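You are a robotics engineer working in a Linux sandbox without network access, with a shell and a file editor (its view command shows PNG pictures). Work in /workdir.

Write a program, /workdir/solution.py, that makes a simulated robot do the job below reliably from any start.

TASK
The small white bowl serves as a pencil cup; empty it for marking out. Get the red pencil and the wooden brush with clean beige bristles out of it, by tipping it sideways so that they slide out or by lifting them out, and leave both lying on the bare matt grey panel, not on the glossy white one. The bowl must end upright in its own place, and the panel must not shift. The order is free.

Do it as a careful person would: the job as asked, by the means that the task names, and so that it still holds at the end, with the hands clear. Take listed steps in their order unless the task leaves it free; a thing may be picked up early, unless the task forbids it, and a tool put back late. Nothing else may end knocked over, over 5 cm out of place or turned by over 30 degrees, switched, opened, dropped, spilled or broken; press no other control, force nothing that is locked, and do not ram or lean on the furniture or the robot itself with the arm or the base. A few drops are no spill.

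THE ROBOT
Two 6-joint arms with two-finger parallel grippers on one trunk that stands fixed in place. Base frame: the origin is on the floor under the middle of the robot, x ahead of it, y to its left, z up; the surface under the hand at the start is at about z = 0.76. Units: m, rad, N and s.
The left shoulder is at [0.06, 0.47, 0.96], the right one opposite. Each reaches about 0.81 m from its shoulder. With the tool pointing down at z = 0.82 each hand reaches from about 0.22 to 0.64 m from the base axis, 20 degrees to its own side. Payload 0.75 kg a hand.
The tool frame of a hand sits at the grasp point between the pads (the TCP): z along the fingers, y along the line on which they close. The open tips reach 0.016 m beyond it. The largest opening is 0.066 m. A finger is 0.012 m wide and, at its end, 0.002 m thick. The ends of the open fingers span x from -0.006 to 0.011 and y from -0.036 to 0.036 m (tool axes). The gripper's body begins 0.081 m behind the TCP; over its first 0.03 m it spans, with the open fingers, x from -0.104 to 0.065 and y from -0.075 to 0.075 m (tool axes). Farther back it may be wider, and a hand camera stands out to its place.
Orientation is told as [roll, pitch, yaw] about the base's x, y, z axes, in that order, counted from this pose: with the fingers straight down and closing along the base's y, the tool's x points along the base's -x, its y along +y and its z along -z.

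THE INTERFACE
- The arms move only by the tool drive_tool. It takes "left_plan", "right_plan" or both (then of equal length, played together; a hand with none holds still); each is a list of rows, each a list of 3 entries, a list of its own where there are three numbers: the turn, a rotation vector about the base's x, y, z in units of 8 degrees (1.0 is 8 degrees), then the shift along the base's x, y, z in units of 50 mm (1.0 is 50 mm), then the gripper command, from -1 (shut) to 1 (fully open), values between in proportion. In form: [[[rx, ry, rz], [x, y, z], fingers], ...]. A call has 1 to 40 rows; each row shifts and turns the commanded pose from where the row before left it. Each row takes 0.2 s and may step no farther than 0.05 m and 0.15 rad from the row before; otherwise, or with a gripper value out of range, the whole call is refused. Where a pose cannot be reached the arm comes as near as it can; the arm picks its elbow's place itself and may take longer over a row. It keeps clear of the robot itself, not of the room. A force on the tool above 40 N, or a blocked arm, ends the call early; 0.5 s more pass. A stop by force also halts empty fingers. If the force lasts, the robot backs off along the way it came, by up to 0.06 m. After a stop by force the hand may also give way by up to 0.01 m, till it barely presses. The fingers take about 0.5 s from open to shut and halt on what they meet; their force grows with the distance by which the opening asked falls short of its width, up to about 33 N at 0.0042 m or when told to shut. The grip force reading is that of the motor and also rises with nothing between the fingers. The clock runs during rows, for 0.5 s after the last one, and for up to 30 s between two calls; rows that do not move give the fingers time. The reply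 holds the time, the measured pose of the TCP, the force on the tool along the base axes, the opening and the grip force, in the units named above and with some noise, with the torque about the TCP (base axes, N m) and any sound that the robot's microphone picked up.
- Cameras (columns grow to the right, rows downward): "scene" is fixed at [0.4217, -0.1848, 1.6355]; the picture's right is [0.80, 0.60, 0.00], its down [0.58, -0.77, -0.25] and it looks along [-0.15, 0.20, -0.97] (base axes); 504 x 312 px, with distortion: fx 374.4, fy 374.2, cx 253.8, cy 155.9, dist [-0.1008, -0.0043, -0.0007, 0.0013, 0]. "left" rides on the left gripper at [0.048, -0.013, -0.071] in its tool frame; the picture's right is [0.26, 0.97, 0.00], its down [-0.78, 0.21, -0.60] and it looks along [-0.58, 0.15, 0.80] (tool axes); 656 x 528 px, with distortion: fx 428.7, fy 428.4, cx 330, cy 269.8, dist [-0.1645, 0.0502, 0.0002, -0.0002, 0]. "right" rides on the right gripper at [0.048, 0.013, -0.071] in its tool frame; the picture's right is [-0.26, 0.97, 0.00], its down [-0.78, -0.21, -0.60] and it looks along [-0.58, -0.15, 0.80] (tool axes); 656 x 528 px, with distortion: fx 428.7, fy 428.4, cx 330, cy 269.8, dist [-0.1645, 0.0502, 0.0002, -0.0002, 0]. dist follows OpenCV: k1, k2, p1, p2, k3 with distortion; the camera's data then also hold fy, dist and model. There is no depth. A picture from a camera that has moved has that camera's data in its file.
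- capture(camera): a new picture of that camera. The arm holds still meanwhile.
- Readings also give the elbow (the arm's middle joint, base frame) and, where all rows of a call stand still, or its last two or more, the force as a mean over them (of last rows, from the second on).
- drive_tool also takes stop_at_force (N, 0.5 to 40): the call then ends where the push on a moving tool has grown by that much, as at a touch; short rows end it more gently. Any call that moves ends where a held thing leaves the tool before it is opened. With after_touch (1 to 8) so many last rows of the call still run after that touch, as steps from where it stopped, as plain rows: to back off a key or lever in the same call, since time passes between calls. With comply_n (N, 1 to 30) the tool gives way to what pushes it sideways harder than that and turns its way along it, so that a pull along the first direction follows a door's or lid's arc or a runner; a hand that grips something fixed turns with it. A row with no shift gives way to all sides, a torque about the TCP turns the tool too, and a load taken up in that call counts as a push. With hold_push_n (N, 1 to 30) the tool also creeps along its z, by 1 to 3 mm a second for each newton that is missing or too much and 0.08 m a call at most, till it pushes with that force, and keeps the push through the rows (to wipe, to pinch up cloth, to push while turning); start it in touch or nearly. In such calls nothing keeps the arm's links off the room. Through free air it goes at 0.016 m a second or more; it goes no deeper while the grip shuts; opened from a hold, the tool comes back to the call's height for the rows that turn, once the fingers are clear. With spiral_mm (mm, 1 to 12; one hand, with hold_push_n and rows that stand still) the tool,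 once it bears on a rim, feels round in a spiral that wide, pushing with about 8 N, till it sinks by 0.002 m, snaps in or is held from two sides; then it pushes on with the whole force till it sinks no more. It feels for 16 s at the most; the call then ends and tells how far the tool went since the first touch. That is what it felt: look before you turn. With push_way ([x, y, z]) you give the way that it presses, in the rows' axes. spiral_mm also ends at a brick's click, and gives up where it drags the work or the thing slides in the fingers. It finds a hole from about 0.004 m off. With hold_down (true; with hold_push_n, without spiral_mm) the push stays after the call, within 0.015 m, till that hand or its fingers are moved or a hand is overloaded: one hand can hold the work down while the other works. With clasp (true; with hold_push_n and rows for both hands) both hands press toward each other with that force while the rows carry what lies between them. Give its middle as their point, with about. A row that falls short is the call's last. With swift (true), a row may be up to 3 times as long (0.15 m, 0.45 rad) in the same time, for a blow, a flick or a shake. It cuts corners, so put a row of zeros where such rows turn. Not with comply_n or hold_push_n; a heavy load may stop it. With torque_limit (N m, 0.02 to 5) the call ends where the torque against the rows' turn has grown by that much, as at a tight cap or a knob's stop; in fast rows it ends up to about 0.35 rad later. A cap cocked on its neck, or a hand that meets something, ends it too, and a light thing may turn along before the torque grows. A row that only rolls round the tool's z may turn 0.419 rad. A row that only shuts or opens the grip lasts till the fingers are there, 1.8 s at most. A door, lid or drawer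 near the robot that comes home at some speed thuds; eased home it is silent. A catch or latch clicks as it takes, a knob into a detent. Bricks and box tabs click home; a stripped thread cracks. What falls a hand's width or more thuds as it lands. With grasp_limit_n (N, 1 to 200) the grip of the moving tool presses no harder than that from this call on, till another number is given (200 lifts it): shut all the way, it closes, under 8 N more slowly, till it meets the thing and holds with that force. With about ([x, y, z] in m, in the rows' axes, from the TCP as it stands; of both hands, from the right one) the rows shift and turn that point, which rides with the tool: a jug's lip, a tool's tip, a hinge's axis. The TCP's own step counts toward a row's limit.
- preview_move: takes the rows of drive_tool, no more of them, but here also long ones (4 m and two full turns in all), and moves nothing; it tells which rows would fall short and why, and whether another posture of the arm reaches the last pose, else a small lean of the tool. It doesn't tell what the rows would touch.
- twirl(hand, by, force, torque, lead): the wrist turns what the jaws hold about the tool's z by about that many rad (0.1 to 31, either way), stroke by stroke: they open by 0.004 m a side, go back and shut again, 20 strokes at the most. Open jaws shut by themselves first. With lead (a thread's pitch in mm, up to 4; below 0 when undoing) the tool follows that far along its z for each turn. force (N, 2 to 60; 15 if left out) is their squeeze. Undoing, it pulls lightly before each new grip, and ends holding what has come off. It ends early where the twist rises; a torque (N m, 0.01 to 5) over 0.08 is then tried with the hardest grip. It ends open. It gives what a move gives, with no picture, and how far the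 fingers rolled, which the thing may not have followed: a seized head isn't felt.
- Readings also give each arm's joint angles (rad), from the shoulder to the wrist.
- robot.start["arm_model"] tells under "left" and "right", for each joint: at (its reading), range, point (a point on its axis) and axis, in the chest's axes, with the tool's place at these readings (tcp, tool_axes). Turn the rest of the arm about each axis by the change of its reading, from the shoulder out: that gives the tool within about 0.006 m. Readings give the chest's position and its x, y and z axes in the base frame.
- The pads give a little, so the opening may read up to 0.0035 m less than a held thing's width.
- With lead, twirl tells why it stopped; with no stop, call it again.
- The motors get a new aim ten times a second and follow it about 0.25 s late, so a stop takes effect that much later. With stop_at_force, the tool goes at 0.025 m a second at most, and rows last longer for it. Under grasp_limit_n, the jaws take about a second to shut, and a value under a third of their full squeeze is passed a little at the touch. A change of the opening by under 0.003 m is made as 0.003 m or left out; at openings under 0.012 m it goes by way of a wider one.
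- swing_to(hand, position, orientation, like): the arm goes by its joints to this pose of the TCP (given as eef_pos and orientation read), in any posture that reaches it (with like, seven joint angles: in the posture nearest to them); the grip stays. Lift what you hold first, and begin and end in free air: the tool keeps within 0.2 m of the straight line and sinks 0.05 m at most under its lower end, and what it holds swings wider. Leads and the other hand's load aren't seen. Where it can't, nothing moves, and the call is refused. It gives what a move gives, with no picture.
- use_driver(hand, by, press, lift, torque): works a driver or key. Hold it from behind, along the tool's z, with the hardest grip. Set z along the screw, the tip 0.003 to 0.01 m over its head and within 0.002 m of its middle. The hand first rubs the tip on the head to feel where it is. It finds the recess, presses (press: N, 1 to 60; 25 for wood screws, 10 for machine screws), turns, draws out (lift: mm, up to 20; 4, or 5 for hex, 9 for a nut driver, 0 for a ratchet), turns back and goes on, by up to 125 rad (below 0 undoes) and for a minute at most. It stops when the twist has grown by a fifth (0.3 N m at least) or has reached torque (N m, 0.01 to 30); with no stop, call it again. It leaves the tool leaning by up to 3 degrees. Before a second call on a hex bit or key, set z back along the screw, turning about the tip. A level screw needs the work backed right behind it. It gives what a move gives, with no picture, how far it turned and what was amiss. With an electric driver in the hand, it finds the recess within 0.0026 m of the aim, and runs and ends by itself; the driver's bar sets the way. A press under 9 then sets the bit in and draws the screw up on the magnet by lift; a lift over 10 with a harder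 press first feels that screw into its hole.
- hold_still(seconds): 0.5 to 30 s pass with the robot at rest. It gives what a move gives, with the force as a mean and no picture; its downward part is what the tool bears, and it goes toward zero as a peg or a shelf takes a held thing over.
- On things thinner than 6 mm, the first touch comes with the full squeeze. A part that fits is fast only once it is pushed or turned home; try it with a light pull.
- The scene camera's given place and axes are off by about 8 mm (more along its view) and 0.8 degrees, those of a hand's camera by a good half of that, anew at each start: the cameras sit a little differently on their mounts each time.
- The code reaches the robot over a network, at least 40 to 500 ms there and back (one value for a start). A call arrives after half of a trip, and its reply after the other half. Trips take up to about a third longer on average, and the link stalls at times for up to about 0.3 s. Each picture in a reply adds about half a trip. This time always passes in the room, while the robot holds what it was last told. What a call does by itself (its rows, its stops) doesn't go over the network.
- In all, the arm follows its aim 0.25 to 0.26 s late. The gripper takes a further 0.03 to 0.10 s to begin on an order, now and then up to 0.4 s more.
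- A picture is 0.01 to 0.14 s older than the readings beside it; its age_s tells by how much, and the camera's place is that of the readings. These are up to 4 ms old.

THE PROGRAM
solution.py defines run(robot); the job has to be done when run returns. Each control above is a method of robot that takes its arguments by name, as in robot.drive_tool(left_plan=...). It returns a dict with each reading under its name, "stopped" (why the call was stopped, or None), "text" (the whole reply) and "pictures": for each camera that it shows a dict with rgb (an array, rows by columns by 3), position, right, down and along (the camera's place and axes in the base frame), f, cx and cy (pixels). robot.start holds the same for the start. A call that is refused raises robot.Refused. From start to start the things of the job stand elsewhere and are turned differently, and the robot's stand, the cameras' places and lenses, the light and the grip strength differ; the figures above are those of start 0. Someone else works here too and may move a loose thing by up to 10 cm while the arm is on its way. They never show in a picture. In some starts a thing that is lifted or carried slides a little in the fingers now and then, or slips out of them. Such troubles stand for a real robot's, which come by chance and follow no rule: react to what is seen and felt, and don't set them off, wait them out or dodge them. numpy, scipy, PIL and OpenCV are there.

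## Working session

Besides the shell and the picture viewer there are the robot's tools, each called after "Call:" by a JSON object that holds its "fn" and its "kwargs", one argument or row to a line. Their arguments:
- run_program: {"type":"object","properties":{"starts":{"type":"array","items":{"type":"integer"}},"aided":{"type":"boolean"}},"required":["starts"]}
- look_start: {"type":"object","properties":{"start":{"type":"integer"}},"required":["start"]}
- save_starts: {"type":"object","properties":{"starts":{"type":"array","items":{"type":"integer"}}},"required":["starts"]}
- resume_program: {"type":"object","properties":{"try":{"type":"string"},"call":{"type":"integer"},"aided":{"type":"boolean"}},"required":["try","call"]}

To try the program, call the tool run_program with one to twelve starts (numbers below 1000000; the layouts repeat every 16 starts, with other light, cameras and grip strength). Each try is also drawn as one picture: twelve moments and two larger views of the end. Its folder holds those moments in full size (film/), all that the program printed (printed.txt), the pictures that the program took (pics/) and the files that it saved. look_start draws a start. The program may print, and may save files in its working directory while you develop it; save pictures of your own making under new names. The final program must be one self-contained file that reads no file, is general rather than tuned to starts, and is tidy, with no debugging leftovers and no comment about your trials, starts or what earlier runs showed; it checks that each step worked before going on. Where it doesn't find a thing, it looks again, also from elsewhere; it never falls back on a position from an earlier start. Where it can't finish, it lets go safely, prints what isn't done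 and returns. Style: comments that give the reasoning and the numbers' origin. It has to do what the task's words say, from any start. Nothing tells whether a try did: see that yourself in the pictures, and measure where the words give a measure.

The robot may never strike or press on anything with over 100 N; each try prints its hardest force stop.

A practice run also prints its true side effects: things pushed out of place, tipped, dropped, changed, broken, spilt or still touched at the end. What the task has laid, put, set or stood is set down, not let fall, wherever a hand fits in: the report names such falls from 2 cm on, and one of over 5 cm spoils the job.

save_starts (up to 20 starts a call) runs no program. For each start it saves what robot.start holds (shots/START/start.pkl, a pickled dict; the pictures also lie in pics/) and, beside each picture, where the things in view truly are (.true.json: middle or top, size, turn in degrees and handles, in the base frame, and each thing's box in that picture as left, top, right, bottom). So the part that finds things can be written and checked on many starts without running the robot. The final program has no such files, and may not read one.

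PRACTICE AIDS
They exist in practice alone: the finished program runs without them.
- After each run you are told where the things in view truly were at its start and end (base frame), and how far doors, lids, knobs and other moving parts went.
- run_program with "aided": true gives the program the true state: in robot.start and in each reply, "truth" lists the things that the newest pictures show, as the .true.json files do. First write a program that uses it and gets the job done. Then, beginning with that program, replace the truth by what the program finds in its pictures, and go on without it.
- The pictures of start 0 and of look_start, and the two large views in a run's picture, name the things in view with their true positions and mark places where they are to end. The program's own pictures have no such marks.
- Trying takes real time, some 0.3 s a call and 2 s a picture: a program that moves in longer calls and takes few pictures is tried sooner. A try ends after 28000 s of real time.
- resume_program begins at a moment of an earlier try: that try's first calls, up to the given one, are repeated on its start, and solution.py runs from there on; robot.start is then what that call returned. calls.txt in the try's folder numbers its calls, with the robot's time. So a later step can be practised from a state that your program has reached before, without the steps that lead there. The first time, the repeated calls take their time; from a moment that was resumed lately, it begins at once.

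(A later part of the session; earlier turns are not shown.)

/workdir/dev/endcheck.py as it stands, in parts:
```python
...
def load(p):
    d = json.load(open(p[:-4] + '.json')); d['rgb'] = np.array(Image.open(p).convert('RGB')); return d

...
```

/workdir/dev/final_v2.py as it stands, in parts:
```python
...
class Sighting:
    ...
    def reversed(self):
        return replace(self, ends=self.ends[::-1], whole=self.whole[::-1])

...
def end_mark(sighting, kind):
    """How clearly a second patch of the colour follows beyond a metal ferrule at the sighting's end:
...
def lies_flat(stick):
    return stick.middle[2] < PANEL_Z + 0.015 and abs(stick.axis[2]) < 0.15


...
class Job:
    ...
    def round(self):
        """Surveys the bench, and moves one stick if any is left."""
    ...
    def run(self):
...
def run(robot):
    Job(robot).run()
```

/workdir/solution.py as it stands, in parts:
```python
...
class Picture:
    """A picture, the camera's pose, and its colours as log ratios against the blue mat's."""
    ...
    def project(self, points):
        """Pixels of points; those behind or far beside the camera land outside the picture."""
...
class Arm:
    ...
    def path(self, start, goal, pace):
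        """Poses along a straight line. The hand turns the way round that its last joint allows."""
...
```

```bash
cd /workdir && python dev/endcheck.py view/end031.png runs/031_start*; ls runs/031_start96/pics | grep png | tr '\n' ' '; ls runs/031_start84/pics | grep scene.png | tr '\n' ' '
```

```text
031_start100 bowl shift 0.5 mm radius 60.0 -> 60.3 scene pics 5
031_start101 bowl shift 0.5 mm radius 60.1 -> 60.3 scene pics 4
031_start102 bowl shift 0.3 mm radius 62.4 -> 62.8 scene pics 3
031_start103 bowl shift 0.3 mm radius 61.1 -> 61.1 scene pics 3
031_start109 bowl shift 0.3 mm radius 61.4 -> 61.5 scene pics 3
031_start84 bowl shift 0.8 mm radius 61.4 -> 61.7 scene pics 6
031_start85 bowl shift 0.6 mm radius 60.3 -> 60.3 scene pics 4
031_start86 bowl shift 0.5 mm radius 60.9 -> 61.0 scene pics 4
031_start87 bowl shift 0.5 mm radius 60.1 -> 60.0 scene pics 3
031_start90 bowl shift 0.2 mm radius 60.1 -> 60.3 scene pics 3
031_start95 bowl shift 0.2 mm radius 61.0 -> 61.0 scene pics 5
031_start96 bowl shift 0.3 mm radius 61.5 -> 61.7 scene pics 6
000_left.png 000_right.png 000_scene.png 006_scene.png 009_left.png 011_left.png 014_left.png 016_left.png 018_left.png 021_left.png 023_left.png 038_scene.png 041_right.png 043_right.png 045_right.png 048_right.png 050_right.png 053_right.png 055_right.png 076_scene.png 079_left.png 081_left.png 084_left.png 086_left.png 088_left.png 091_left.png 110_scene.png 112_right.png 115_right.png 117_right.png 119_right.png 121_right.png 123_right.png 127_scene.png 129_right.png 131_right.png 134_right.png 136_right.png 138_right.png 140_right.png 159_scene.png 000_scene.png 006_scene.png 044_scene.png 081_scene.png 114_scene.png 146_scene.png 189_scene.png 
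```

View /workdir/runs/031_start96/film.png

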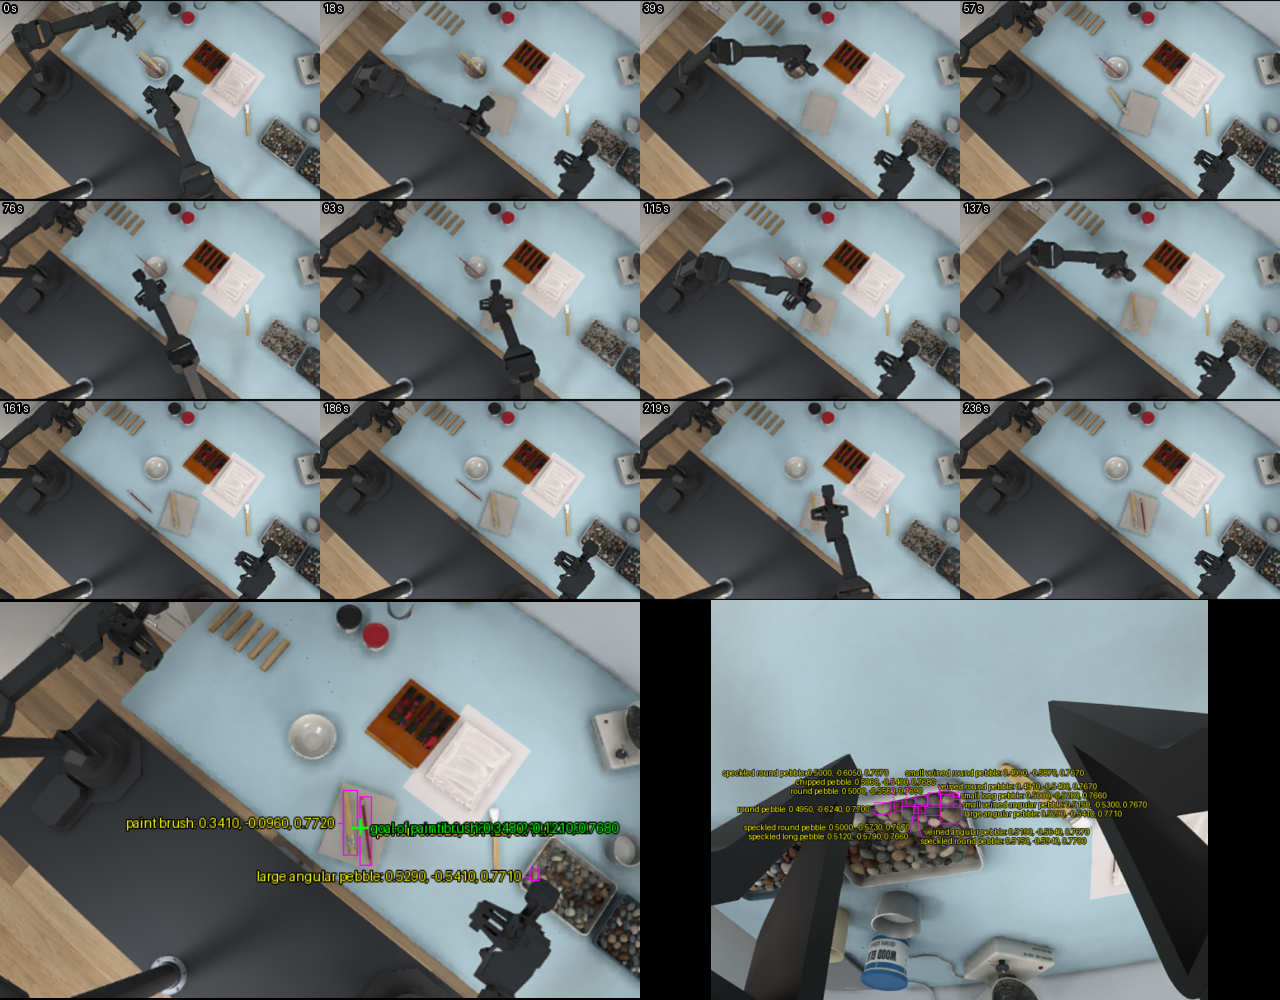

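View /workdir/view/end031.png

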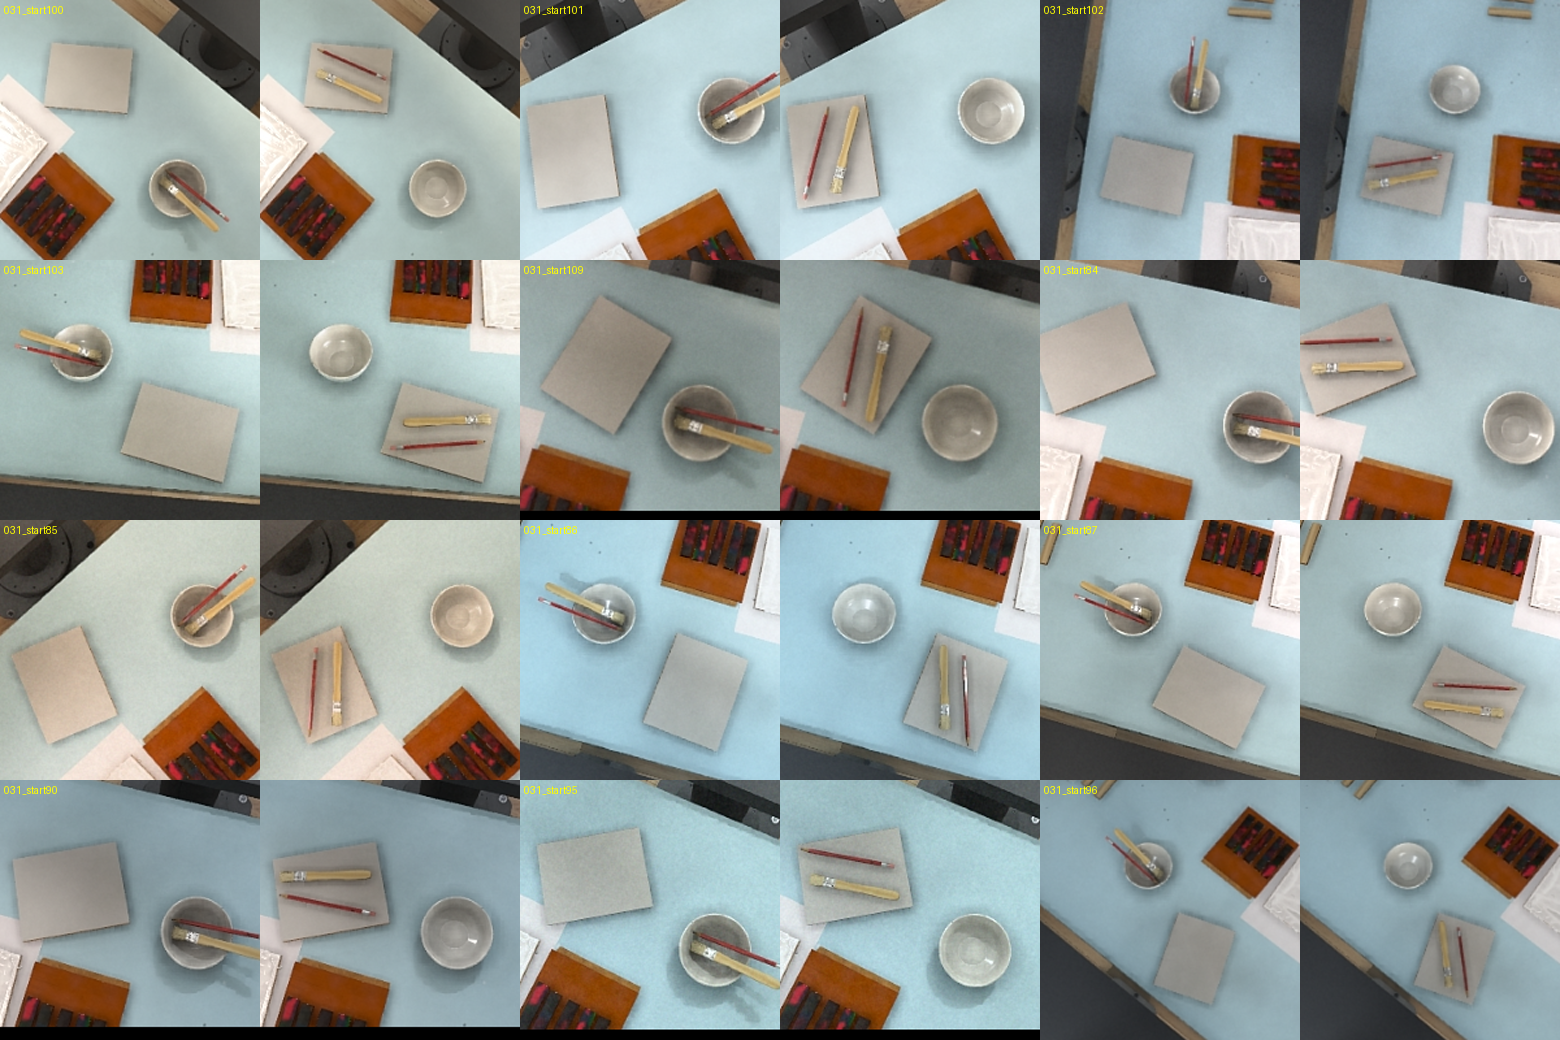

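```bash
cd /workdir && python - <<'E'
from PIL import Image, ImageDraw
import glob
W=Image.new('RGB',(1512,2*468+0))
fs=sorted(glob.glob('runs/031_start84/pics/*_scene.png'))[1:]
import sys,json,numpy as np
sys.path.insert(0,'.')
import solution as S
for i,f in enumerate(fs):
    d=json.load(open(f[:-4]+'.json')); d['rgb']=np.array(Image.open(f).convert('RGB'))
    P=S.Picture(d); u,v=P.project(np.array([0.44,0.0,0.77])).astype(int)
    t=Image.open(f).convert('RGB').crop((u-126,v-117,u+126,v+117)).resize((504,468),Image.BICUBIC)
    ImageDraw.Draw(t).text((4,4),f[-13:],fill=(255,255,0)); W.paste(t,(504*(i%3),468*(i//3)))
W.save('view/s84.png')
E
```

```text
(no output)
```

View /workdir/view/s84.png

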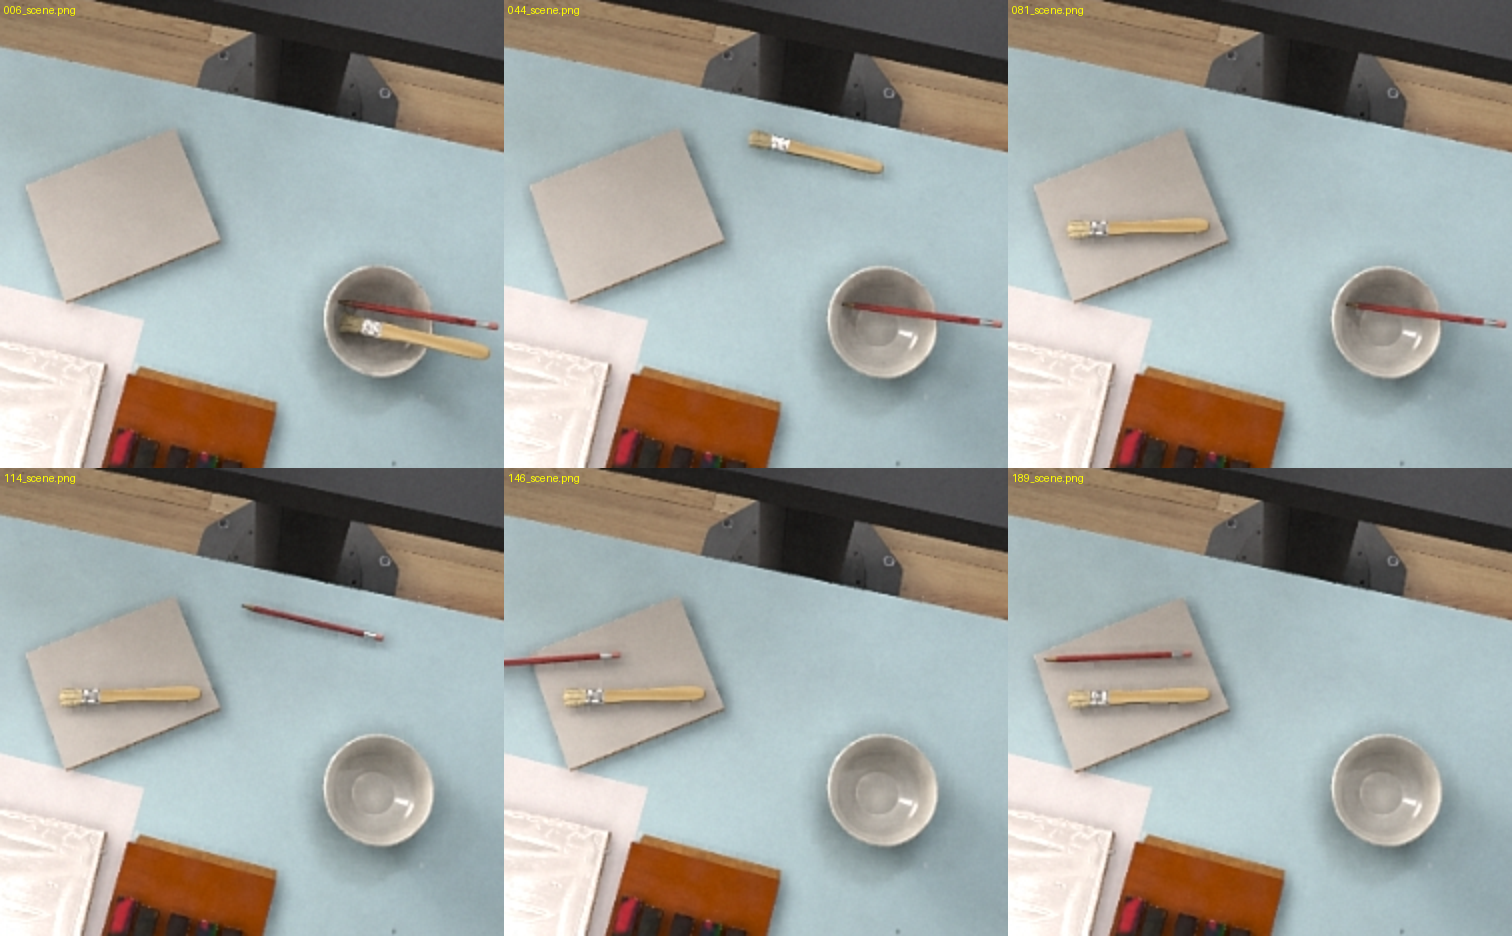

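```bash
cd /workdir && ls runs/031_start84/pics | grep png | tr '\n' ' '; echo; ls runs/031_start84/film; python - <<'E'
from PIL import Image, ImageDraw
import glob, os
fs=[f for f in sorted(glob.glob('runs/031_start84/pics/*_right.png')) if 114<int(os.path.basename(f)[:3])<146]
print(fs)
W=Image.new('RGB',(1512,304*2+468))
for i,f in enumerate(fs[:8]):
    t=Image.open(f).convert('RGB').resize((378,304),Image.BICUBIC); ImageDraw.Draw(t).text((4,4),'84 '+f[-13:],fill=(255,255,0)); W.paste(t,(378*(i%4),304*(i//4)))
import sys,json,numpy as np
sys.path.insert(0,'.')
import solution as S
for i,f in enumerate(sorted(glob.glob('runs/031_start86/pics/*_scene.png'))[1:]):
    d=json.load(open(f[:-4]+'.json')); d['rgb']=np.array(Image.open(f).convert('RGB'))
    P=S.Picture(d); u,v=P.project(np.array([0.40,-0.03,0.77])).astype(int)
    t=Image.open(f).convert('RGB').crop((u-110,v-110,u+110,v+110)).resize((378,378),Image.BICUBIC)
    ImageDraw.Draw(t).text((4,4),'86 '+f[-13:],fill=(255,255,0)); W.paste(t,(378*i,608))
W.save('view/s84b.png')
E
```

```text
000_left.png 000_right.png 000_scene.png 006_scene.png 009_left.png 011_left.png 014_left.png 016_left.png 018_left.png 021_left.png 023_left.png 044_scene.png 047_right.png 049_right.png 051_right.png 054_right.png 056_right.png 058_right.png 061_right.png 081_scene.png 084_left.png 086_left.png 088_left.png 091_left.png 093_left.png 095_left.png 114_scene.png 116_right.png 119_right.png 121_right.png 123_right.png 125_right.png 127_right.png 146_scene.png 148_right.png 150_right.png 152_right.png 155_right.png 159_right.png 161_right.png 164_right.png 166_right.png 168_right.png 170_right.png 189_scene.png 
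00_0s.png
01_16s.png
02_34s.png
03_59s.png
04_77s.png
05_96s.png
06_112s.png
07_136s.png
08_161s.png
09_195s.png
10_229s.png
11_251s.png
['runs/031_start84/pics/116_right.png', 'runs/031_start84/pics/119_right.png', 'runs/031_start84/pics/121_right.png', 'runs/031_start84/pics/123_right.png', 'runs/031_start84/pics/125_right.png', 'runs/031_start84/pics/127_right.png']
```

View /workdir/view/s84b.png

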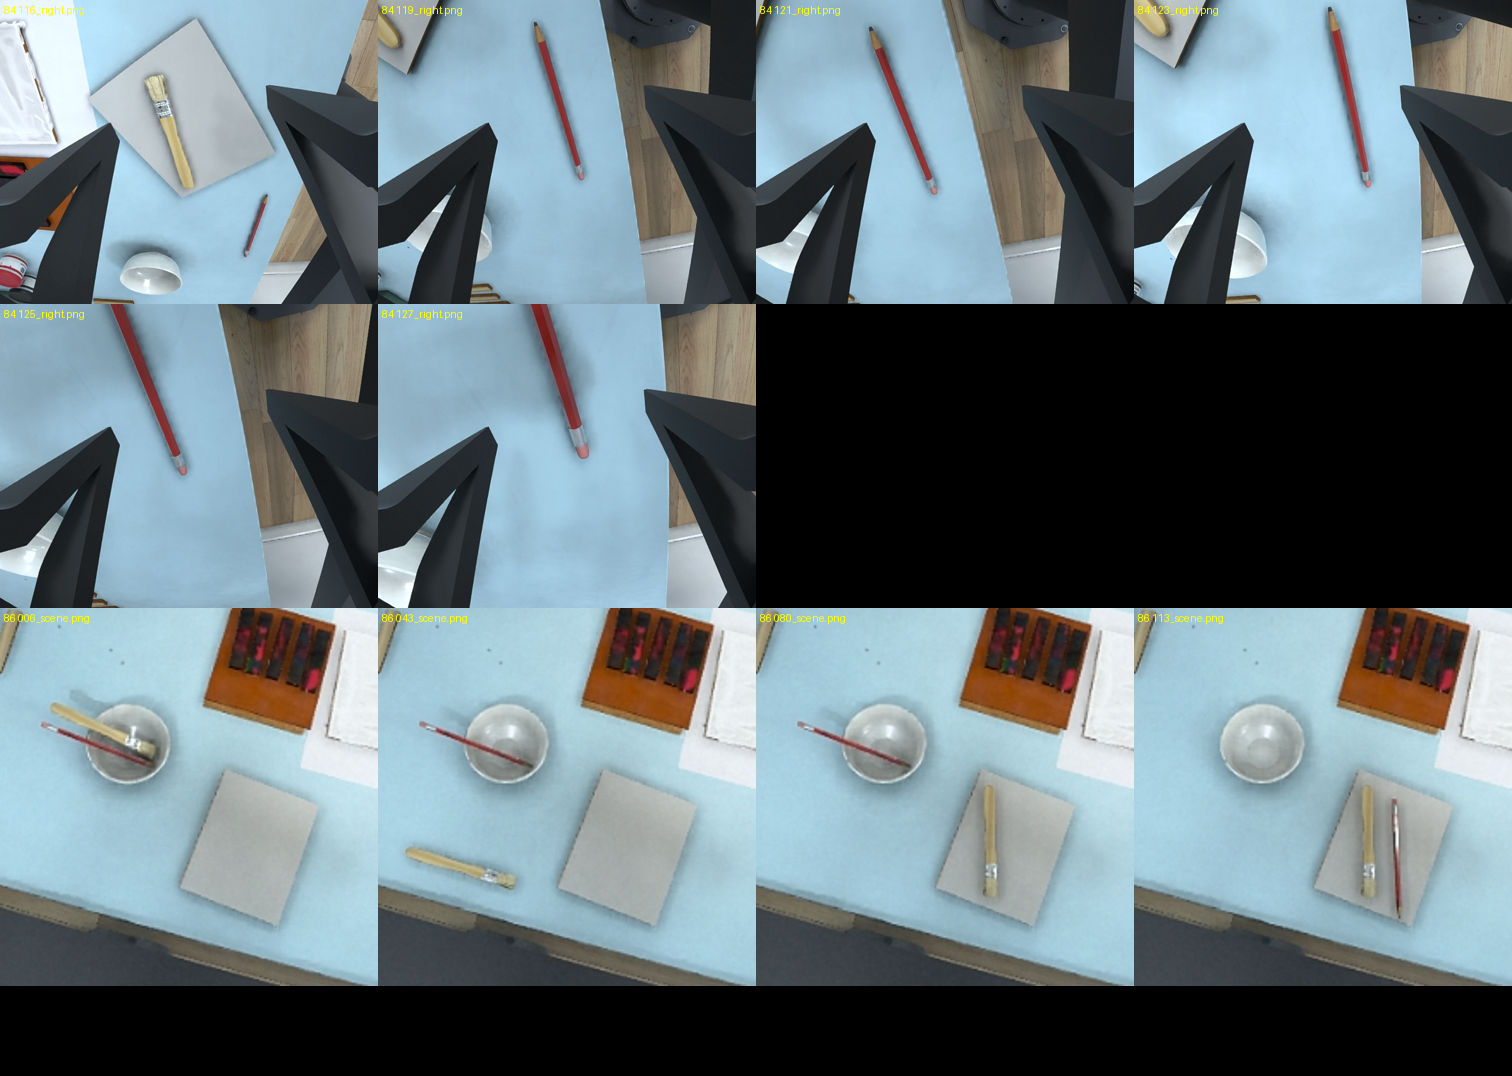

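```bash
cd /workdir && ls dev src && cat dev/build.sh dev/fbuild.sh dev/final.sh && grep -n "note(" src/*.py | head -50 && cat dev/probe.py | head -120
```

```text
dev:
an1.py
an2.py
an3.py
an4.py
an5.py
an6.py
an7.py
an8.py
an9.py
arm0.py
build.sh
endcheck.py
ev.py
exp1.py
exp2.py
fault.py
fbuild.sh
final.sh
final_v1.py
final_v2.py
heldview.py
kin0.py
mont.py
nt.sh
probe.py
seq.py
slides.py
spy.py
t_col.py
t_dbg.py
t_fit.py
t_marks.py
t_mask.py
t_neck.py
t_pan.py
t_plan.py
t_plan2.py
t_rel.py
t_s12.py
t_scene.py
t_share.py
t_sight.py
t_size.py
t_track.py
t_view.py

src:
a_head.py
b_see.py
c_arm.py
d_plan.py
e_job.py
#!/bin/bash
cd /workdir
cat src/a_head.py src/b_see.py src/c_arm.py src/d_plan.py src/e_job.py dev/spy.py > solution.py
python -m py_compile solution.py
#!/bin/bash
cd /workdir; dev/build.sh; sed "s/@MODES@/$1/; s/@SEED@/${2:-0}/" dev/fault.py >> solution.py; python -m py_compile solution.py
#!/bin/bash
cd /workdir
cat src/a_head.py src/b_see.py src/c_arm.py src/d_plan.py src/e_job.py | grep -v -E '^\s*note\(' > solution.py
python -m py_compile solution.py
src/e_job.py:37:    note("panel", panel, arm.error)
src/e_job.py:58:    note("bowls", bowls)
src/e_job.py:79:        note("close fit", stick, misfit, [sighting], offset)
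src/e_job.py:90:        note("eased", arm.tcp - aim)
src/e_job.py:99:    note("at grasp", np.r_[(arm.tcp - tcp) @ axes, turn_vector(axes.T @ arm.axes)])
src/e_job.py:103:    note("grip", arm.grip_width)
src/e_job.py:142:    note("at release", arm.tcp - tcp, hold.placed(arm.tcp, arm.axes))
src/e_job.py:203:        note("survey", panel, bowl, *sticks.values())
src/e_job.py:213:        note("second look", bench.panel, bench.sticks[kind])
src/e_job.py:242:        note("plan", plan)
src/e_job.py:251:            note("plan", plan)
src/e_job.py:297:                note("SETBACK", repr(trouble))

# ======================= development only: pictures of the held stick
_move, _take = Arm.move, take
_held = []
def _snap(arm, tag):
    r = arm.robot.capture(camera=arm.side)
    _held.append(dict(tag=tag, side=arm.side, pic=r['pictures'][arm.side], truth=r.get('truth'), hold=_probe['hold'].stick, shift=arm.mount_shift,
                      mount=arm.mount, mount_axes=arm.mount_axes, tcp=arm.tcp, axes=arm.axes, rtcp=arm.read_tcp, raxes=arm.read_axes, width=arm.grip_width))
    h = _held[-1]; s = h.pop('hold'); h['hold'] = (s.kind.name, s.middle, s.axis)
    pickle.dump(_held, open('held.pkl', 'wb'))
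_probe = dict(hold=None, n=9)
def take(hold, stick, panel):
    h = _take(hold, stick, panel); _probe.update(hold=h, n=0); _snap(h.arm, 0); return h
def _mv(self, *a, **k):
    _move(self, *a, **k)
    if self.holding and _probe['n'] < 2:
        _probe['n'] += 1; _snap(self, _probe['n'])
Arm.move = _mv
```

```bash
cd /workdir && grep -n "def measure_stick" -A 45 src/*.py | head -70; grep -n "def close_in" -A 32 src/e_job.py; ls runs | sed 's/_start.*//' | uniq -c | tr '\n' ' '
```

```text
src/c_arm.py:290:def measure_stick(seen, guess):
src/c_arm.py-291-    """Fits a stick to its sightings from several places of one hand. Depth comes from the parallax
src/c_arm.py-292-    and from the paint's known length. The result holds for the hand as it stood at the last one.
src/c_arm.py-293-    Returns the stick and the misfit, which is large if it has moved between the pictures."""
src/c_arm.py-294-    kind, pictures = guess.kind, [sighting.picture for sighting in seen]
src/c_arm.py-295-    yaw, rise = np.arctan2(guess.axis[1], guess.axis[0]), np.arcsin(guess.axis[2])
src/c_arm.py-296-    rays = [unit(sighting.ends - sighting.picture.place) for sighting in seen]
src/c_arm.py-297-    # The unknowns count in their likely sizes: the stick's shift, yaw and rise, the arm's yaw, and the
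src/c_arm.py-298-    # drift of the hand's error up to the next picture. That error of some 0.05 rad turns with the hand.
src/c_arm.py-299-    sizes = [[0.03, 0.03, 0.02, 0.2, 0.3, 0.05]]
src/c_arm.py-300-    for this, then in zip(pictures, pictures[1:]):
src/c_arm.py-301-        way, angle = np.linalg.norm(then.tcp - this.tcp), np.linalg.norm(turn_vector(this.axes.T @ then.axes))
src/c_arm.py-302-        sizes.append(np.repeat([0.0003 + 0.008 * way + 0.005 * angle, 0.001 + 0.03 * way + 0.03 * angle], 3))
src/c_arm.py-303-
src/c_arm.py-304-    def unpack(x):
src/c_arm.py-305-        (*shift, swing, tilt, arm_yaw), *drifts = x.reshape(-1, 6) * sizes
src/c_arm.py-306-        errors = np.cumsum([np.zeros(6)] + drifts[::-1], axis=0)[::-1]
src/c_arm.py-307-        errors[:, :3] += np.cross(arm_yaw * UP, [picture.tcp - pictures[-1].tcp for picture in pictures])
src/c_arm.py-308-        return Stick(kind, guess.middle + shift, heading(yaw + swing, rise + tilt)), errors
src/c_arm.py-309-
src/c_arm.py-310-    def misses(x):
src/c_arm.py-311-        (stick, errors), result = unpack(x), [x]
src/c_arm.py-312-        for sighting, pair, error in zip(seen, rays, errors):
src/c_arm.py-313-            place, pair = shifted_rays(sighting.picture, pair, error)
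src/c_arm.py-314-            gap = place - stick.middle
src/c_arm.py-315-            for ray, whole, paint, outward in zip(pair, sighting.whole, kind.paint, (-1, 1)):
src/c_arm.py-316-                cosine = ray @ stick.axis
src/c_arm.py-317-                sine = np.sqrt(1 - cosine ** 2)
src/c_arm.py-318-                beyond = (gap @ stick.axis - cosine * (gap @ ray)) / sine - paint * sine
src/c_arm.py-319-                # Seen aslant, the paint's far end shows by its upper edge, and the handle's butt by its lower.
src/c_arm.py-320-                edge = 1.0 if outward * cosine > 0 else -0.5 if kind is BRUSH and outward > 0 else 0.0
src/c_arm.py-321-                beyond -= 0.5 * kind.thickness * cosine * edge
src/c_arm.py-322-                # The centre line is seen to 0.4 mm; an end to 2 mm, but now and then it is far off.
src/c_arm.py-323-                beside = gap @ np.cross(ray, stick.axis) / sine
src/c_arm.py-324-                result.append([beside / 0.0004, whole * 1.5 * np.arcsinh(beyond / 0.002)])
src/c_arm.py-325-        return np.concatenate(result)
src/c_arm.py-326-
src/c_arm.py-327-    fit = least_squares(misses, np.zeros(6 * len(seen)))
src/c_arm.py-328-    return unpack(fit.x)[0], np.sqrt(2 * fit.cost)
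src/c_arm.py-329-
62:def close_in(hold, bench, seen):
63-    """Measures the stick twice more with the hand turned as it will grip, since the hand's error
64-    changes by up to a centimetre with its posture. Ends straight before the grasp."""
65-    arm, stick = hold.arm, bench.sticks[hold.stick.kind]
66-    tcp, axes = hold.pose(stick.middle, stick.axis)
67-    offsets = np.array([[0.0, 0.025 * np.sign(arm.mount[1]), -0.075], [0.0, 0.0, -0.035]])
68-    # The fingers stay wide open for these looks, so beside the bowl they are taken from farther back.
69-    while min(clearance(hold, tcp + axes @ offset, axes, bench, FULL_OPENING) for offset in offsets) < 0.002:
70-        offsets[:, 2] -= 0.01
71-    for offset in offsets:
72-        tcp, axes = hold.pose(stick.middle, stick.axis)
73-        arm.move((arm.within_reach(tcp + axes @ offset, axes), axes), pace=0.015)
74-        sighting = sight_stick(arm.look(), stick)
75-        if sighting is None:
76-            raise Setback(f"the {stick.kind.name} is no longer under the hand")
77-        seen = seen + [sighting]
78-        stick, misfit = measure_stick(seen, bench.sticks[stick.kind])
79-        note("close fit", stick, misfit, [sighting], offset)
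80-        if misfit > 10:  # it counts in standard errors, and is about 3 for a stick at rest
81-            raise Setback(f"the {stick.kind.name} has moved")
82-    return stick
83-
84-
85-def ease_off(arm, aim):
86-    """A hand that has stopped short of its aim bears on the panel, and its fingers would drag that along
87-    as they open or shut. The least step upward that the shoulder follows takes the load off."""
88-    if arm.tcp[2] > aim[2] + 0.0008:
89-        arm.move((arm.tcp + 0.0025 * UP, arm.axes), fine=True)
90-        note("eased", arm.tcp - aim)
91-
92-
93-def take(hold, stick, panel):
94-    """Grips the stick, and returns the hold as it turned out."""
      1 002       2 003       3 004       1 007       4 008       6 009       8 010      12 011       4 012       6 013       3 014       4 015       4 016       6 017       4 018       4 019       2 020      12 021      12 022       1 023       1 024       1 025      12 026      12 027       6 028       5 029      12 030      12 031 
```

```bash
cd /workdir && cat dev/spy.py; cat dev/fault.py; ls runs/027_start*/ | head -30; sed -n 1,60p dev/an9.py
```

```text
# ======================= development only
import pickle, traceback, time as _time
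def _fmt(a):
    if isinstance(a, Stick):
        return f"[{a.kind.name[:3]} {np.round(a.middle*1e3,1)} yaw {np.degrees(np.arctan2(a.axis[1],a.axis[0])):.1f} rise {np.degrees(np.arcsin(a.axis[2])):.1f}]"
    if isinstance(a, Panel):
        return f"[panel {np.round(a.middle[:2]*1e3,1)} yaw {np.degrees(wrap(a.yaw,np.pi)):.1f}]"
    if isinstance(a, Plan):
        h=a.hold
        return f"[{h.arm.side} c={a.cost:.1f} final={a.final} s={-h.stick.middle@h.stick.axis*1e3:.0f} way={np.sign(h.stick.axis[0]):.0f} lean={np.degrees(np.arcsin(h.stick.axis[2])):.0f} -> {_fmt(a.spot)}]"
    if isinstance(a, Sighting):
        return f"<{a.length*1e3:.0f} w{a.width*1e3:.1f} {int(a.whole[0])}{int(a.whole[1])}>"
    if isinstance(a, (list,tuple)):
        return ' '.join(_fmt(b) for b in a)
    if isinstance(a, np.ndarray):
        if a.shape==(6,): return f"{np.round(a[:3]*1e3,1)} {np.round(np.degrees(a[3:]),2)}"
        return str(np.round(a*1e3,1)) if np.abs(a).max()<1 else str(np.round(a,1))
    if isinstance(a, (float,np.floating)):
        return f"{a:.4f}" if abs(a)<0.1 else f"{a:.1f}"
    return str(a)
_notes=open('notes.txt','w')
def note(*a):
    _notes.write(f"{_spy.n:3d} "+_fmt(a)+"\n"); _notes.flush()
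class Spy:
    def __init__(s, robot):
        s.r=robot; s.start=robot.start; s.Refused=robot.Refused; s.log=[]; s.n=0; s.last={}
    def __getattr__(s, name):
        f=getattr(s.r,name)
        def call(**k):
            s.n+=1
            try: r=f(**k)
            except Exception as e:
                s.log.append((name,k,('refused',str(e)))); raise
            s.log.append((name,k,r))
            if r.get('stopped'): note('STOPPED',r['stopped'],r['text'][:300].replace('\n',' | '))
            if 'sound' in r.get('text','') or 'heard' in r.get('text',''): note('SOUND',[l for l in r['text'].split('\n') if 'sound' in l or 'heard' in l])
            if name=='capture':
                for t in r.get('truth',[]):
                    if t['name'] in('pencil','paint brush','small bowl','bare panel') and 'centre' in t and 'size' in t:
                        v=(tuple(t['centre']),t['yaw'],t.get('tilt'))
                        if s.last.get(t['name'])!=v: s.last[t['name']]=v; note('   TRUE',t['name'],*v[0:1].__class__(np.array(x) for x in v[0:1]),v[1],v[2],str(t.get('foot_top_z')))
            return r
        return call
_run=run
def run(robot):
    global _spy
    _spy=Spy(robot); t0=_time.process_time()
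    try: _run(_spy)
    except Exception: traceback.print_exc(); note(traceback.format_exc())
    note('cpu',_time.process_time()-t0)
    pickle.dump((robot.start,_spy.log),open('log.pkl','wb'))

# ======================= development only: own faults, to exercise the recovery
MODES = "@MODES@"
_state = dict(n=0, job=None, bench=None)
_init, _carry, _close = Job.__init__, carry, close_in
def _job_init(self, robot):
    _init(self, robot); _state['job'] = self
    _state['rng'] = np.random.default_rng(int(abs(robot.start['left_eef_pos'][0]) * 1e4) + @SEED@)
    _state['mode'] = _state['rng'].choice(list(MODES)); note('MODE', _state['mode'])
Job.__init__ = _job_init
def close_in(hold, bench, seen):
    _state['bench'] = bench
    return _close(hold, bench, seen)
def carry(hold, spot):
    _state['n'] += 1; job, rng, mode, arm, bench = _state['job'], _state['rng'], _state['mode'], hold.arm, _state['bench']
    stick = hold.placed(arm.tcp, arm.axes); others = bench.others(stick.kind)
    if mode == 'A' and _state['n'] == 1:
        _carry(hold, spot)
        d = (others[0].middle - stick.middle) * [1, 0, 0]; gap = rng.uniform(0.011, 0.014)
        job.taken = hold, job.taken[1].shifted(d - gap * unit(d))
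        raise Setback('fault A')
    if mode == 'B' and _state['n'] == 1:
        share = rng.uniform(0.0, 0.8)
        axis = unit(stick.axis * [1, 1, 0] * (1 - share) + share * spot.axis + 1e-3)
        _carry(hold, Stick(stick.kind, stick.middle + share * (spot.middle - stick.middle), axis))
        arm.grip(0.025); arm.grip(0.0); raise Setback(f'fault B {share:.2f}')
    if mode == 'C' and job.laid and 'done' not in _state:
        _state['done'] = 1
        _carry(hold, Stick(stick.kind, spot.middle + rng.uniform(0.6, 1.1) * (others[0].middle - spot.middle), turn(UP * rng.uniform(-0.35, 0.35)) @ spot.axis))
        arm.grip(0.025); arm.grip(0.0); raise Setback('fault C')
    return _carry(hold, spot)
_carry2, _find = carry, find_stick
def carry(hold, spot):
    if _state['mode'] == 'D' and 'd' not in _state:
        _state['d'] = 1
        _carry(hold, spot); _state['job'].taken = None
        raise Setback('fault D')
    return _carry2(hold, spot)
def find_stick(picture, kind, bowl, panel):
    if _state['mode'] in 'DE' and picture.tcp is None and kind is PENCIL and _state['mode'] == 'E':
        return None
    return _find(picture, kind, bowl, panel)
runs/027_start0/:
calls.txt
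film
film.png
held.pkl
log.pkl
notes.txt
pics
printed.txt
solution.py

runs/027_start10/:
calls.txt
film
film.png
held.pkl
log.pkl
notes.txt
pics
printed.txt
solution.py

runs/027_start12/:
calls.txt
film
film.png
held.pkl
log.pkl
notes.txt
pics
exec(open('dev/an6.py').read().split("if __name__")[0])
import glob
out=[]
for run in sorted(glob.glob('runs/009_*')):
    run=run[5:]; prev={}; way={s:np.ones(6) for s in('left','right')}; ok={'left':False,'right':False}
    for n,s,a,q0,qs,r,rows in calls(run):
        qq=np.vstack([prev.get(s,q0),qs]); prev[s]=qs[-1]
        for j in range(6):
            d=np.diff(qq[:,j]); k=np.flatnonzero(np.abs(d)>0.003)
            if len(k): way[s][j]=np.sign(d[k[-1]])
        if n<5 or a.read_tcp[2]>0.97: continue
        off=a.inverse(a.read_tcp,a.read_axes,a.joints)-qs[-1]; res=off-(SAG-way[s]*FRICTION); J=a.forward(a.joints)[2]
        out.append(res)
        if run in sys.argv[1:]: print(run[4:],n,s[0],len(rows),way[s].astype(int),'cmd dq',(qq[-1]-qq[0])*1e3,'res',res*1e3,'cart',(J@res)*1e3,'el',round(a.joints[2],2))
out=np.array(out); print(len(out),out.mean(0)*1e3,out.std(0)*1e3); print(np.corrcoef(out.T)*10)
```

```bash
cd /workdir && cat > dev/replay.py <<'E'
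"""Replays logged replies through a build of the program, to see what the close looks measure."""
import sys, pickle, glob, io, contextlib, importlib.util, numpy as np
from multiprocessing import Pool
def load(path):
    spec = importlib.util.spec_from_file_location('S', path); S = importlib.util.module_from_spec(spec); sys.modules['S'] = S; spec.loader.exec_module(S); return S
class End(BaseException): pass
class Fake:
    class Refused(Exception): pass
    def __init__(s, path):
        s.start, s.log = pickle.load(open(path, 'rb')); s.i = 0
    def __getattr__(s, name):
        def call(**k):
            while s.i < len(s.log) and s.log[s.i][0] == 'capture' and name != 'capture': s.i += 1
            if s.i >= len(s.log) or s.log[s.i][0] != name: raise End(f'diverged at {s.i}/{len(s.log)}')
            n, kk, r = s.log[s.i]; s.i += 1
            if name == 'capture' and kk != k: raise End(f'diverged at {s.i}')
            return r
        return call
def one(run):
    S = load('dev/final_v2.py'); out = []; robot = Fake(run + '/log.pkl')
    sight = S.sight_stick
    def spy(picture, guess):
        s = sight(picture, guess)
        caller = sys._getframe(1).f_code.co_name
        if s is not None and caller == 'close_in':
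            off = (s.ends - guess.middle) @ guess.axis - guess.kind.paint
            out.append((run[5:], robot.i, guess.kind.name, off * 1e3, s.whole, bool(S.lies_flat(guess)), [S.end_mark(e, guess.kind) for e in (s.reversed(), s)]))
        return s
    S.sight_stick = spy
    try:
        with contextlib.redirect_stdout(io.StringIO()): S.run(robot)
    except End as e: print(run, e)
    return out
if __name__ == '__main__':
    with Pool(4) as p:
        for out in p.imap(one, sys.argv[1:]):
            for r, i, k, off, whole, flat, marks in out:
                print(r, i, k, 'flat' if flat else 'bowl', np.round(off, 1), [int(w) for w in whole], np.round(marks, 2))
E
nproc; time python dev/replay.py runs/027_* runs/028_* runs/029_* > view/replay.txt 2>&1; cat view/replay.txt
```

```text
2
runs/027_start12 diverged at 51/134
runs/029_start7 diverged at 7
runs/028_start999999 diverged at 42
runs/027_start56 diverged at 39/93
runs/027_start7 diverged at 72/72
runs/028_start16 diverged at 64/64
runs/028_start7 diverged at 7
runs/029_start16 diverged at 69/69
runs/029_start999999 diverged at 45
runs/027_start16 diverged at 40
027_start0 17 brush bowl [ -5. -40.] [1, 0] [ 0.23 -0.09]
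027_start0 19 brush bowl [ -5.3 -45.1] [1, 0] [ 0.2  -0.09]
027_start0 49 pencil bowl [ -0.3 -32.2] [1, 0] [-0.02 -0.09]
027_start0 51 pencil bowl [ -4.7 -37.7] [1, 0] [-0.01 -0.09]
027_start0 82 pencil flat [20.7  2. ] [0, 1] [-0.09  0.42]
027_start0 97 pencil flat [ -1.  -29.9] [1, 0] [-0.03 -0.09]
027_start0 99 pencil flat [ -4.1 -33.8] [1, 0] [-0.02 -0.09]
027_start0 128 pencil flat [23.   2.7] [0, 1] [-0.09  0.41]
027_start0 130 pencil flat [27.5  5.4] [0, 1] [-0.09  0.44]
027_start10 17 pencil bowl [ 5.  -3.7] [0, 1] [-0.09  0.42]
027_start10 19 pencil bowl [8.2 4.1] [0, 1] [-0.09  0.4 ]
027_start10 50 brush bowl [ -5.6 -33.6] [1, 0] [ 0.22 -0.09]
027_start10 52 brush bowl [ -3.2 -42. ] [1, 0] [ 0.23 -0.09]
027_start10 81 brush flat [-1.6  2.7] [1, 1] [-0.03 -0.07]
027_start10 83 brush flat [-2.5  2.2] [1, 1] [-0.05 -0.07]
027_start12 17 pencil bowl [11.2  3.2] [0, 1] [-0.09  0.4 ]
027_start12 19 pencil bowl [12.4  3.5] [0, 1] [-0.09  0.4 ]
027_start16 17 brush bowl [ -5.8 -35. ] [1, 0] [ 0.24 -0.09]
027_start16 19 brush bowl [ -7.5 -40.3] [1, 0] [ 0.22 -0.09]
027_start18 17 brush bowl [-7.6  4. ] [1, 0] [ 0.27 -0.08]
027_start18 19 brush bowl [0.5 1.1] [1, 1] [ 0.24 -0.09]
027_start18 48 pencil bowl [ 0.2 -4.9] [0, 1] [-0.09  0.38]
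027_start18 50 pencil bowl [0.5 4.7] [0, 1] [-0.09  0.37]
027_start2 17 brush bowl [-7.2 -1.4] [1, 0] [0.25 0.36]
027_start2 19 brush bowl [0.8 4.1] [1, 1] [ 0.28 -0.09]
027_start2 49 pencil bowl [-3.2 -5.5] [0, 1] [-0.09  0.4 ]
027_start2 51 pencil bowl [0.5 5.6] [0, 1] [-0.09  0.4 ]
027_start4 17 brush bowl [ -3.5 -41.9] [1, 0] [ 0.24 -0.09]
027_start4 19 brush bowl [ -1.2 -48.2] [1, 0] [ 0.22 -0.09]
027_start4 50 brush flat [-0.4  4.3] [1, 1] [-0.05 -0.07]
027_start4 65 brush flat [ -2.2 -36.4] [1, 0] [ 0.24 -0.09]
027_start4 67 brush flat [ -1.9 -43. ] [1, 0] [ 0.23 -0.09]
027_start4 97 brush flat [ -0.8 -52.7] [1, 0] [ 0.23 -0.09]
027_start4 99 brush flat [ -1.2 -46.2] [1, 0] [ 0.28 -0.09]
027_start4 122 brush flat [ -3.2 -20.8] [1, 0] [ 0.25 -0.09]
027_start4 124 brush flat [ -3.8 -24.8] [1, 0] [ 0.25 -0.09]
027_start4 153 pencil bowl [ -1.5 -26.4] [1, 0] [-0.01 -0.09]
027_start4 155 pencil bowl [ -3.5 -31.4] [1, 0] [ 0.02 -0.09]
027_start4 184 pencil flat [26.9  3.5] [0, 1] [-0.09  0.4 ]
027_start4 186 pencil flat [33.5  5.6] [0, 1] [-0.09  0.4 ]
027_start56 17 brush bowl [ -6.5 -39.3] [1, 0] [ 0.23 -0.09]
027_start56 19 brush bowl [ -4.6 -44.5] [1, 0] [ 0.24 -0.09]
027_start6 17 pencil bowl [ 6.2 22.7] [1, 1] [-0.05  0.39]
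027_start6 19 pencil bowl [5.8 4.2] [0, 1] [-0.09  0.39]
027_start6 48 brush bowl [10.8 26.6] [1, 0] [ 0.24 -0.1 ]
027_start6 50 brush bowl [-1.2  6.5] [1, 1] [ 0.24 -0.13]
027_start69 17 brush bowl [ -6.1 -29.2] [1, 0] [ 0.19 -0.09]
027_start69 19 brush bowl [-10.1 -34.9] [1, 0] [ 0.19 -0.09]
027_start69 49 pencil bowl [ -7.  -23.3] [1, 0] [-0.01 -0.09]
027_start69 51 pencil bowl [ -5.2 -29.7] [1, 0] [-0.   -0.09]
027_start69 83 pencil flat [20.9  2.8] [0, 1] [-0.09  0.38]
027_start69 85 pencil flat [49.4 54.5] [1, 1] [0.03 0.4 ]
027_start69 98 pencil flat [7.7 3.8] [0, 1] [-0.09  0.38]
027_start69 100 pencil flat [13.9  3.9] [0, 1] [-0.09  0.38]
027_start7 17 pencil bowl [2.7 9.4] [1, 1] [-0.09  0.37]
027_start7 19 pencil bowl [7.5 6.4] [0, 1] [-0.09  0.38]
027_start7 51 brush bowl [ -3.5 -35.5] [1, 0] [ 0.24 -0.09]
027_start7 53 brush bowl [ -3.5 -41.7] [1, 0] [ 0.22 -0.09]
027_start999999 17 brush bowl [ -3.7 -49.2] [1, 0] [ 0.24 -0.09]
027_start999999 19 brush bowl [ -3.2 -53.5] [1, 0] [ 0.23 -0.09]
027_start999999 50 brush flat [-2.2  0.8] [1, 1] [-0.07 -0.08]
027_start999999 52 brush flat [52.4 56.4] [1, 1] [ 0.27 -0.08]
027_start999999 65 brush flat [-1.8  2.2] [1, 1] [ 0.23 -0.08]
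027_start999999 67 brush flat [-2.7  2.7] [1, 1] [ 0.22 -0.09]
027_start999999 85 brush flat [ -4.  -40.8] [1, 0] [ 0.22 -0.09]
027_start999999 87 brush flat [ -3.5 -44.6] [1, 0] [ 0.21 -0.09]
027_start999999 116 brush flat [-1.8  1.2] [1, 1] [-0.08 -0.08]
027_start999999 118 brush flat [-3.3  0.1] [1, 1] [-0.09 -0.08]
027_start999999 147 pencil bowl [ -1.4 -35.5] [1, 0] [-0.01 -0.09]
027_start999999 149 pencil bowl [ -4.8 -40.5] [1, 0] [-0.01 -0.09]
027_start999999 178 pencil flat [21.4 -0. ] [0, 1] [-0.09  0.39]
027_start999999 180 pencil flat [25.3 -0.7] [0, 1] [-0.09  0.39]
028_start12 17 pencil bowl [0.2 2.1] [1, 1] [-0.05  0.4 ]
028_start12 19 pencil bowl [-1.8  3.2] [1, 1] [-0.09  0.39]
028_start12 58 brush bowl [-4.6  1.7] [1, 1] [ 0.23 -0.08]
028_start12 60 brush bowl [-4.9  2.1] [1, 1] [ 0.22 -0.08]
028_start16 17 brush bowl [-5.2  1.1] [1, 1] [ 0.23 -0.09]
028_start16 19 brush bowl [-6.4 -0.9] [1, 0] [ 0.23 -0.09]
028_start16 46 pencil bowl [-10.2  -1.9] [1, 1] [0.01 0.42]
028_start16 48 pencil bowl [-11.8  -1.3] [1, 1] [0.   0.41]
028_start56 17 brush bowl [-6.3  0.6] [1, 1] [ 0.23 -0.09]
028_start56 19 brush bowl [-7.   1.3] [1, 1] [ 0.2  -0.09]
028_start56 46 pencil bowl [ -5.9 -19.3] [1, 0] [-0.   -0.09]
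028_start56 48 pencil bowl [ -6.8 -25.9] [1, 0] [ 0.   -0.09]
028_start69 17 brush bowl [-5.1  2.3] [1, 1] [ 0.22 -0.07]
028_start69 19 brush bowl [-10.    0.5] [1, 1] [ 0.18 -0.08]
028_start69 45 pencil bowl [-6.2 -0.1] [1, 1] [0.01 0.39]
028_start69 47 pencil bowl [-12.8  -1.9] [1, 1] [0.   0.39]
028_start999999 17 brush bowl [-7.   0.7] [1, 1] [ 0.22 -0.09]
028_start999999 19 brush bowl [-7.1  0.6] [1, 0] [ 0.19 -0.09]
029_start16 17 brush bowl [-5.4  0.9] [1, 1] [ 0.24 -0.09]
029_start16 19 brush bowl [-6.  -0.8] [1, 0] [ 0.23 -0.09]
029_start16 48 pencil bowl [-14.  -4.] [1, 1] [0.   0.43]
029_start16 50 pencil bowl [-14.8  -2.3] [1, 1] [0.   0.43]
029_start56 17 brush bowl [-5.9  0.8] [1, 1] [ 0.21 -0.09]
029_start56 19 brush bowl [-7.4  0.9] [1, 1] [ 0.21 -0.08]
029_start56 48 pencil bowl [-7.1 -0.1] [1, 1] [0.   0.41]
029_start56 50 pencil bowl [-7.9  0.3] [1, 1] [-0.    0.41]
029_start69 17 brush bowl [-4.2  2.6] [1, 1] [ 0.2  -0.07]
029_start69 19 brush bowl [-10.3   0.6] [1, 1] [ 0.19 -0.07]
029_start69 48 pencil bowl [-5.3 -0.2] [1, 1] [0.  0.4]
029_start69 50 pencil bowl [-11.6  -1.3] [1, 1] [0.   0.39]
029_start999999 17 brush bowl [-6.6  1.1] [1, 1] [ 0.22 -0.08]
029_start999999 19 brush bowl [-7.6  0.7] [1, 0] [ 0.2  -0.09]
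real	1m52.844s
user	3m40.333s
sys	0m2.689s
```

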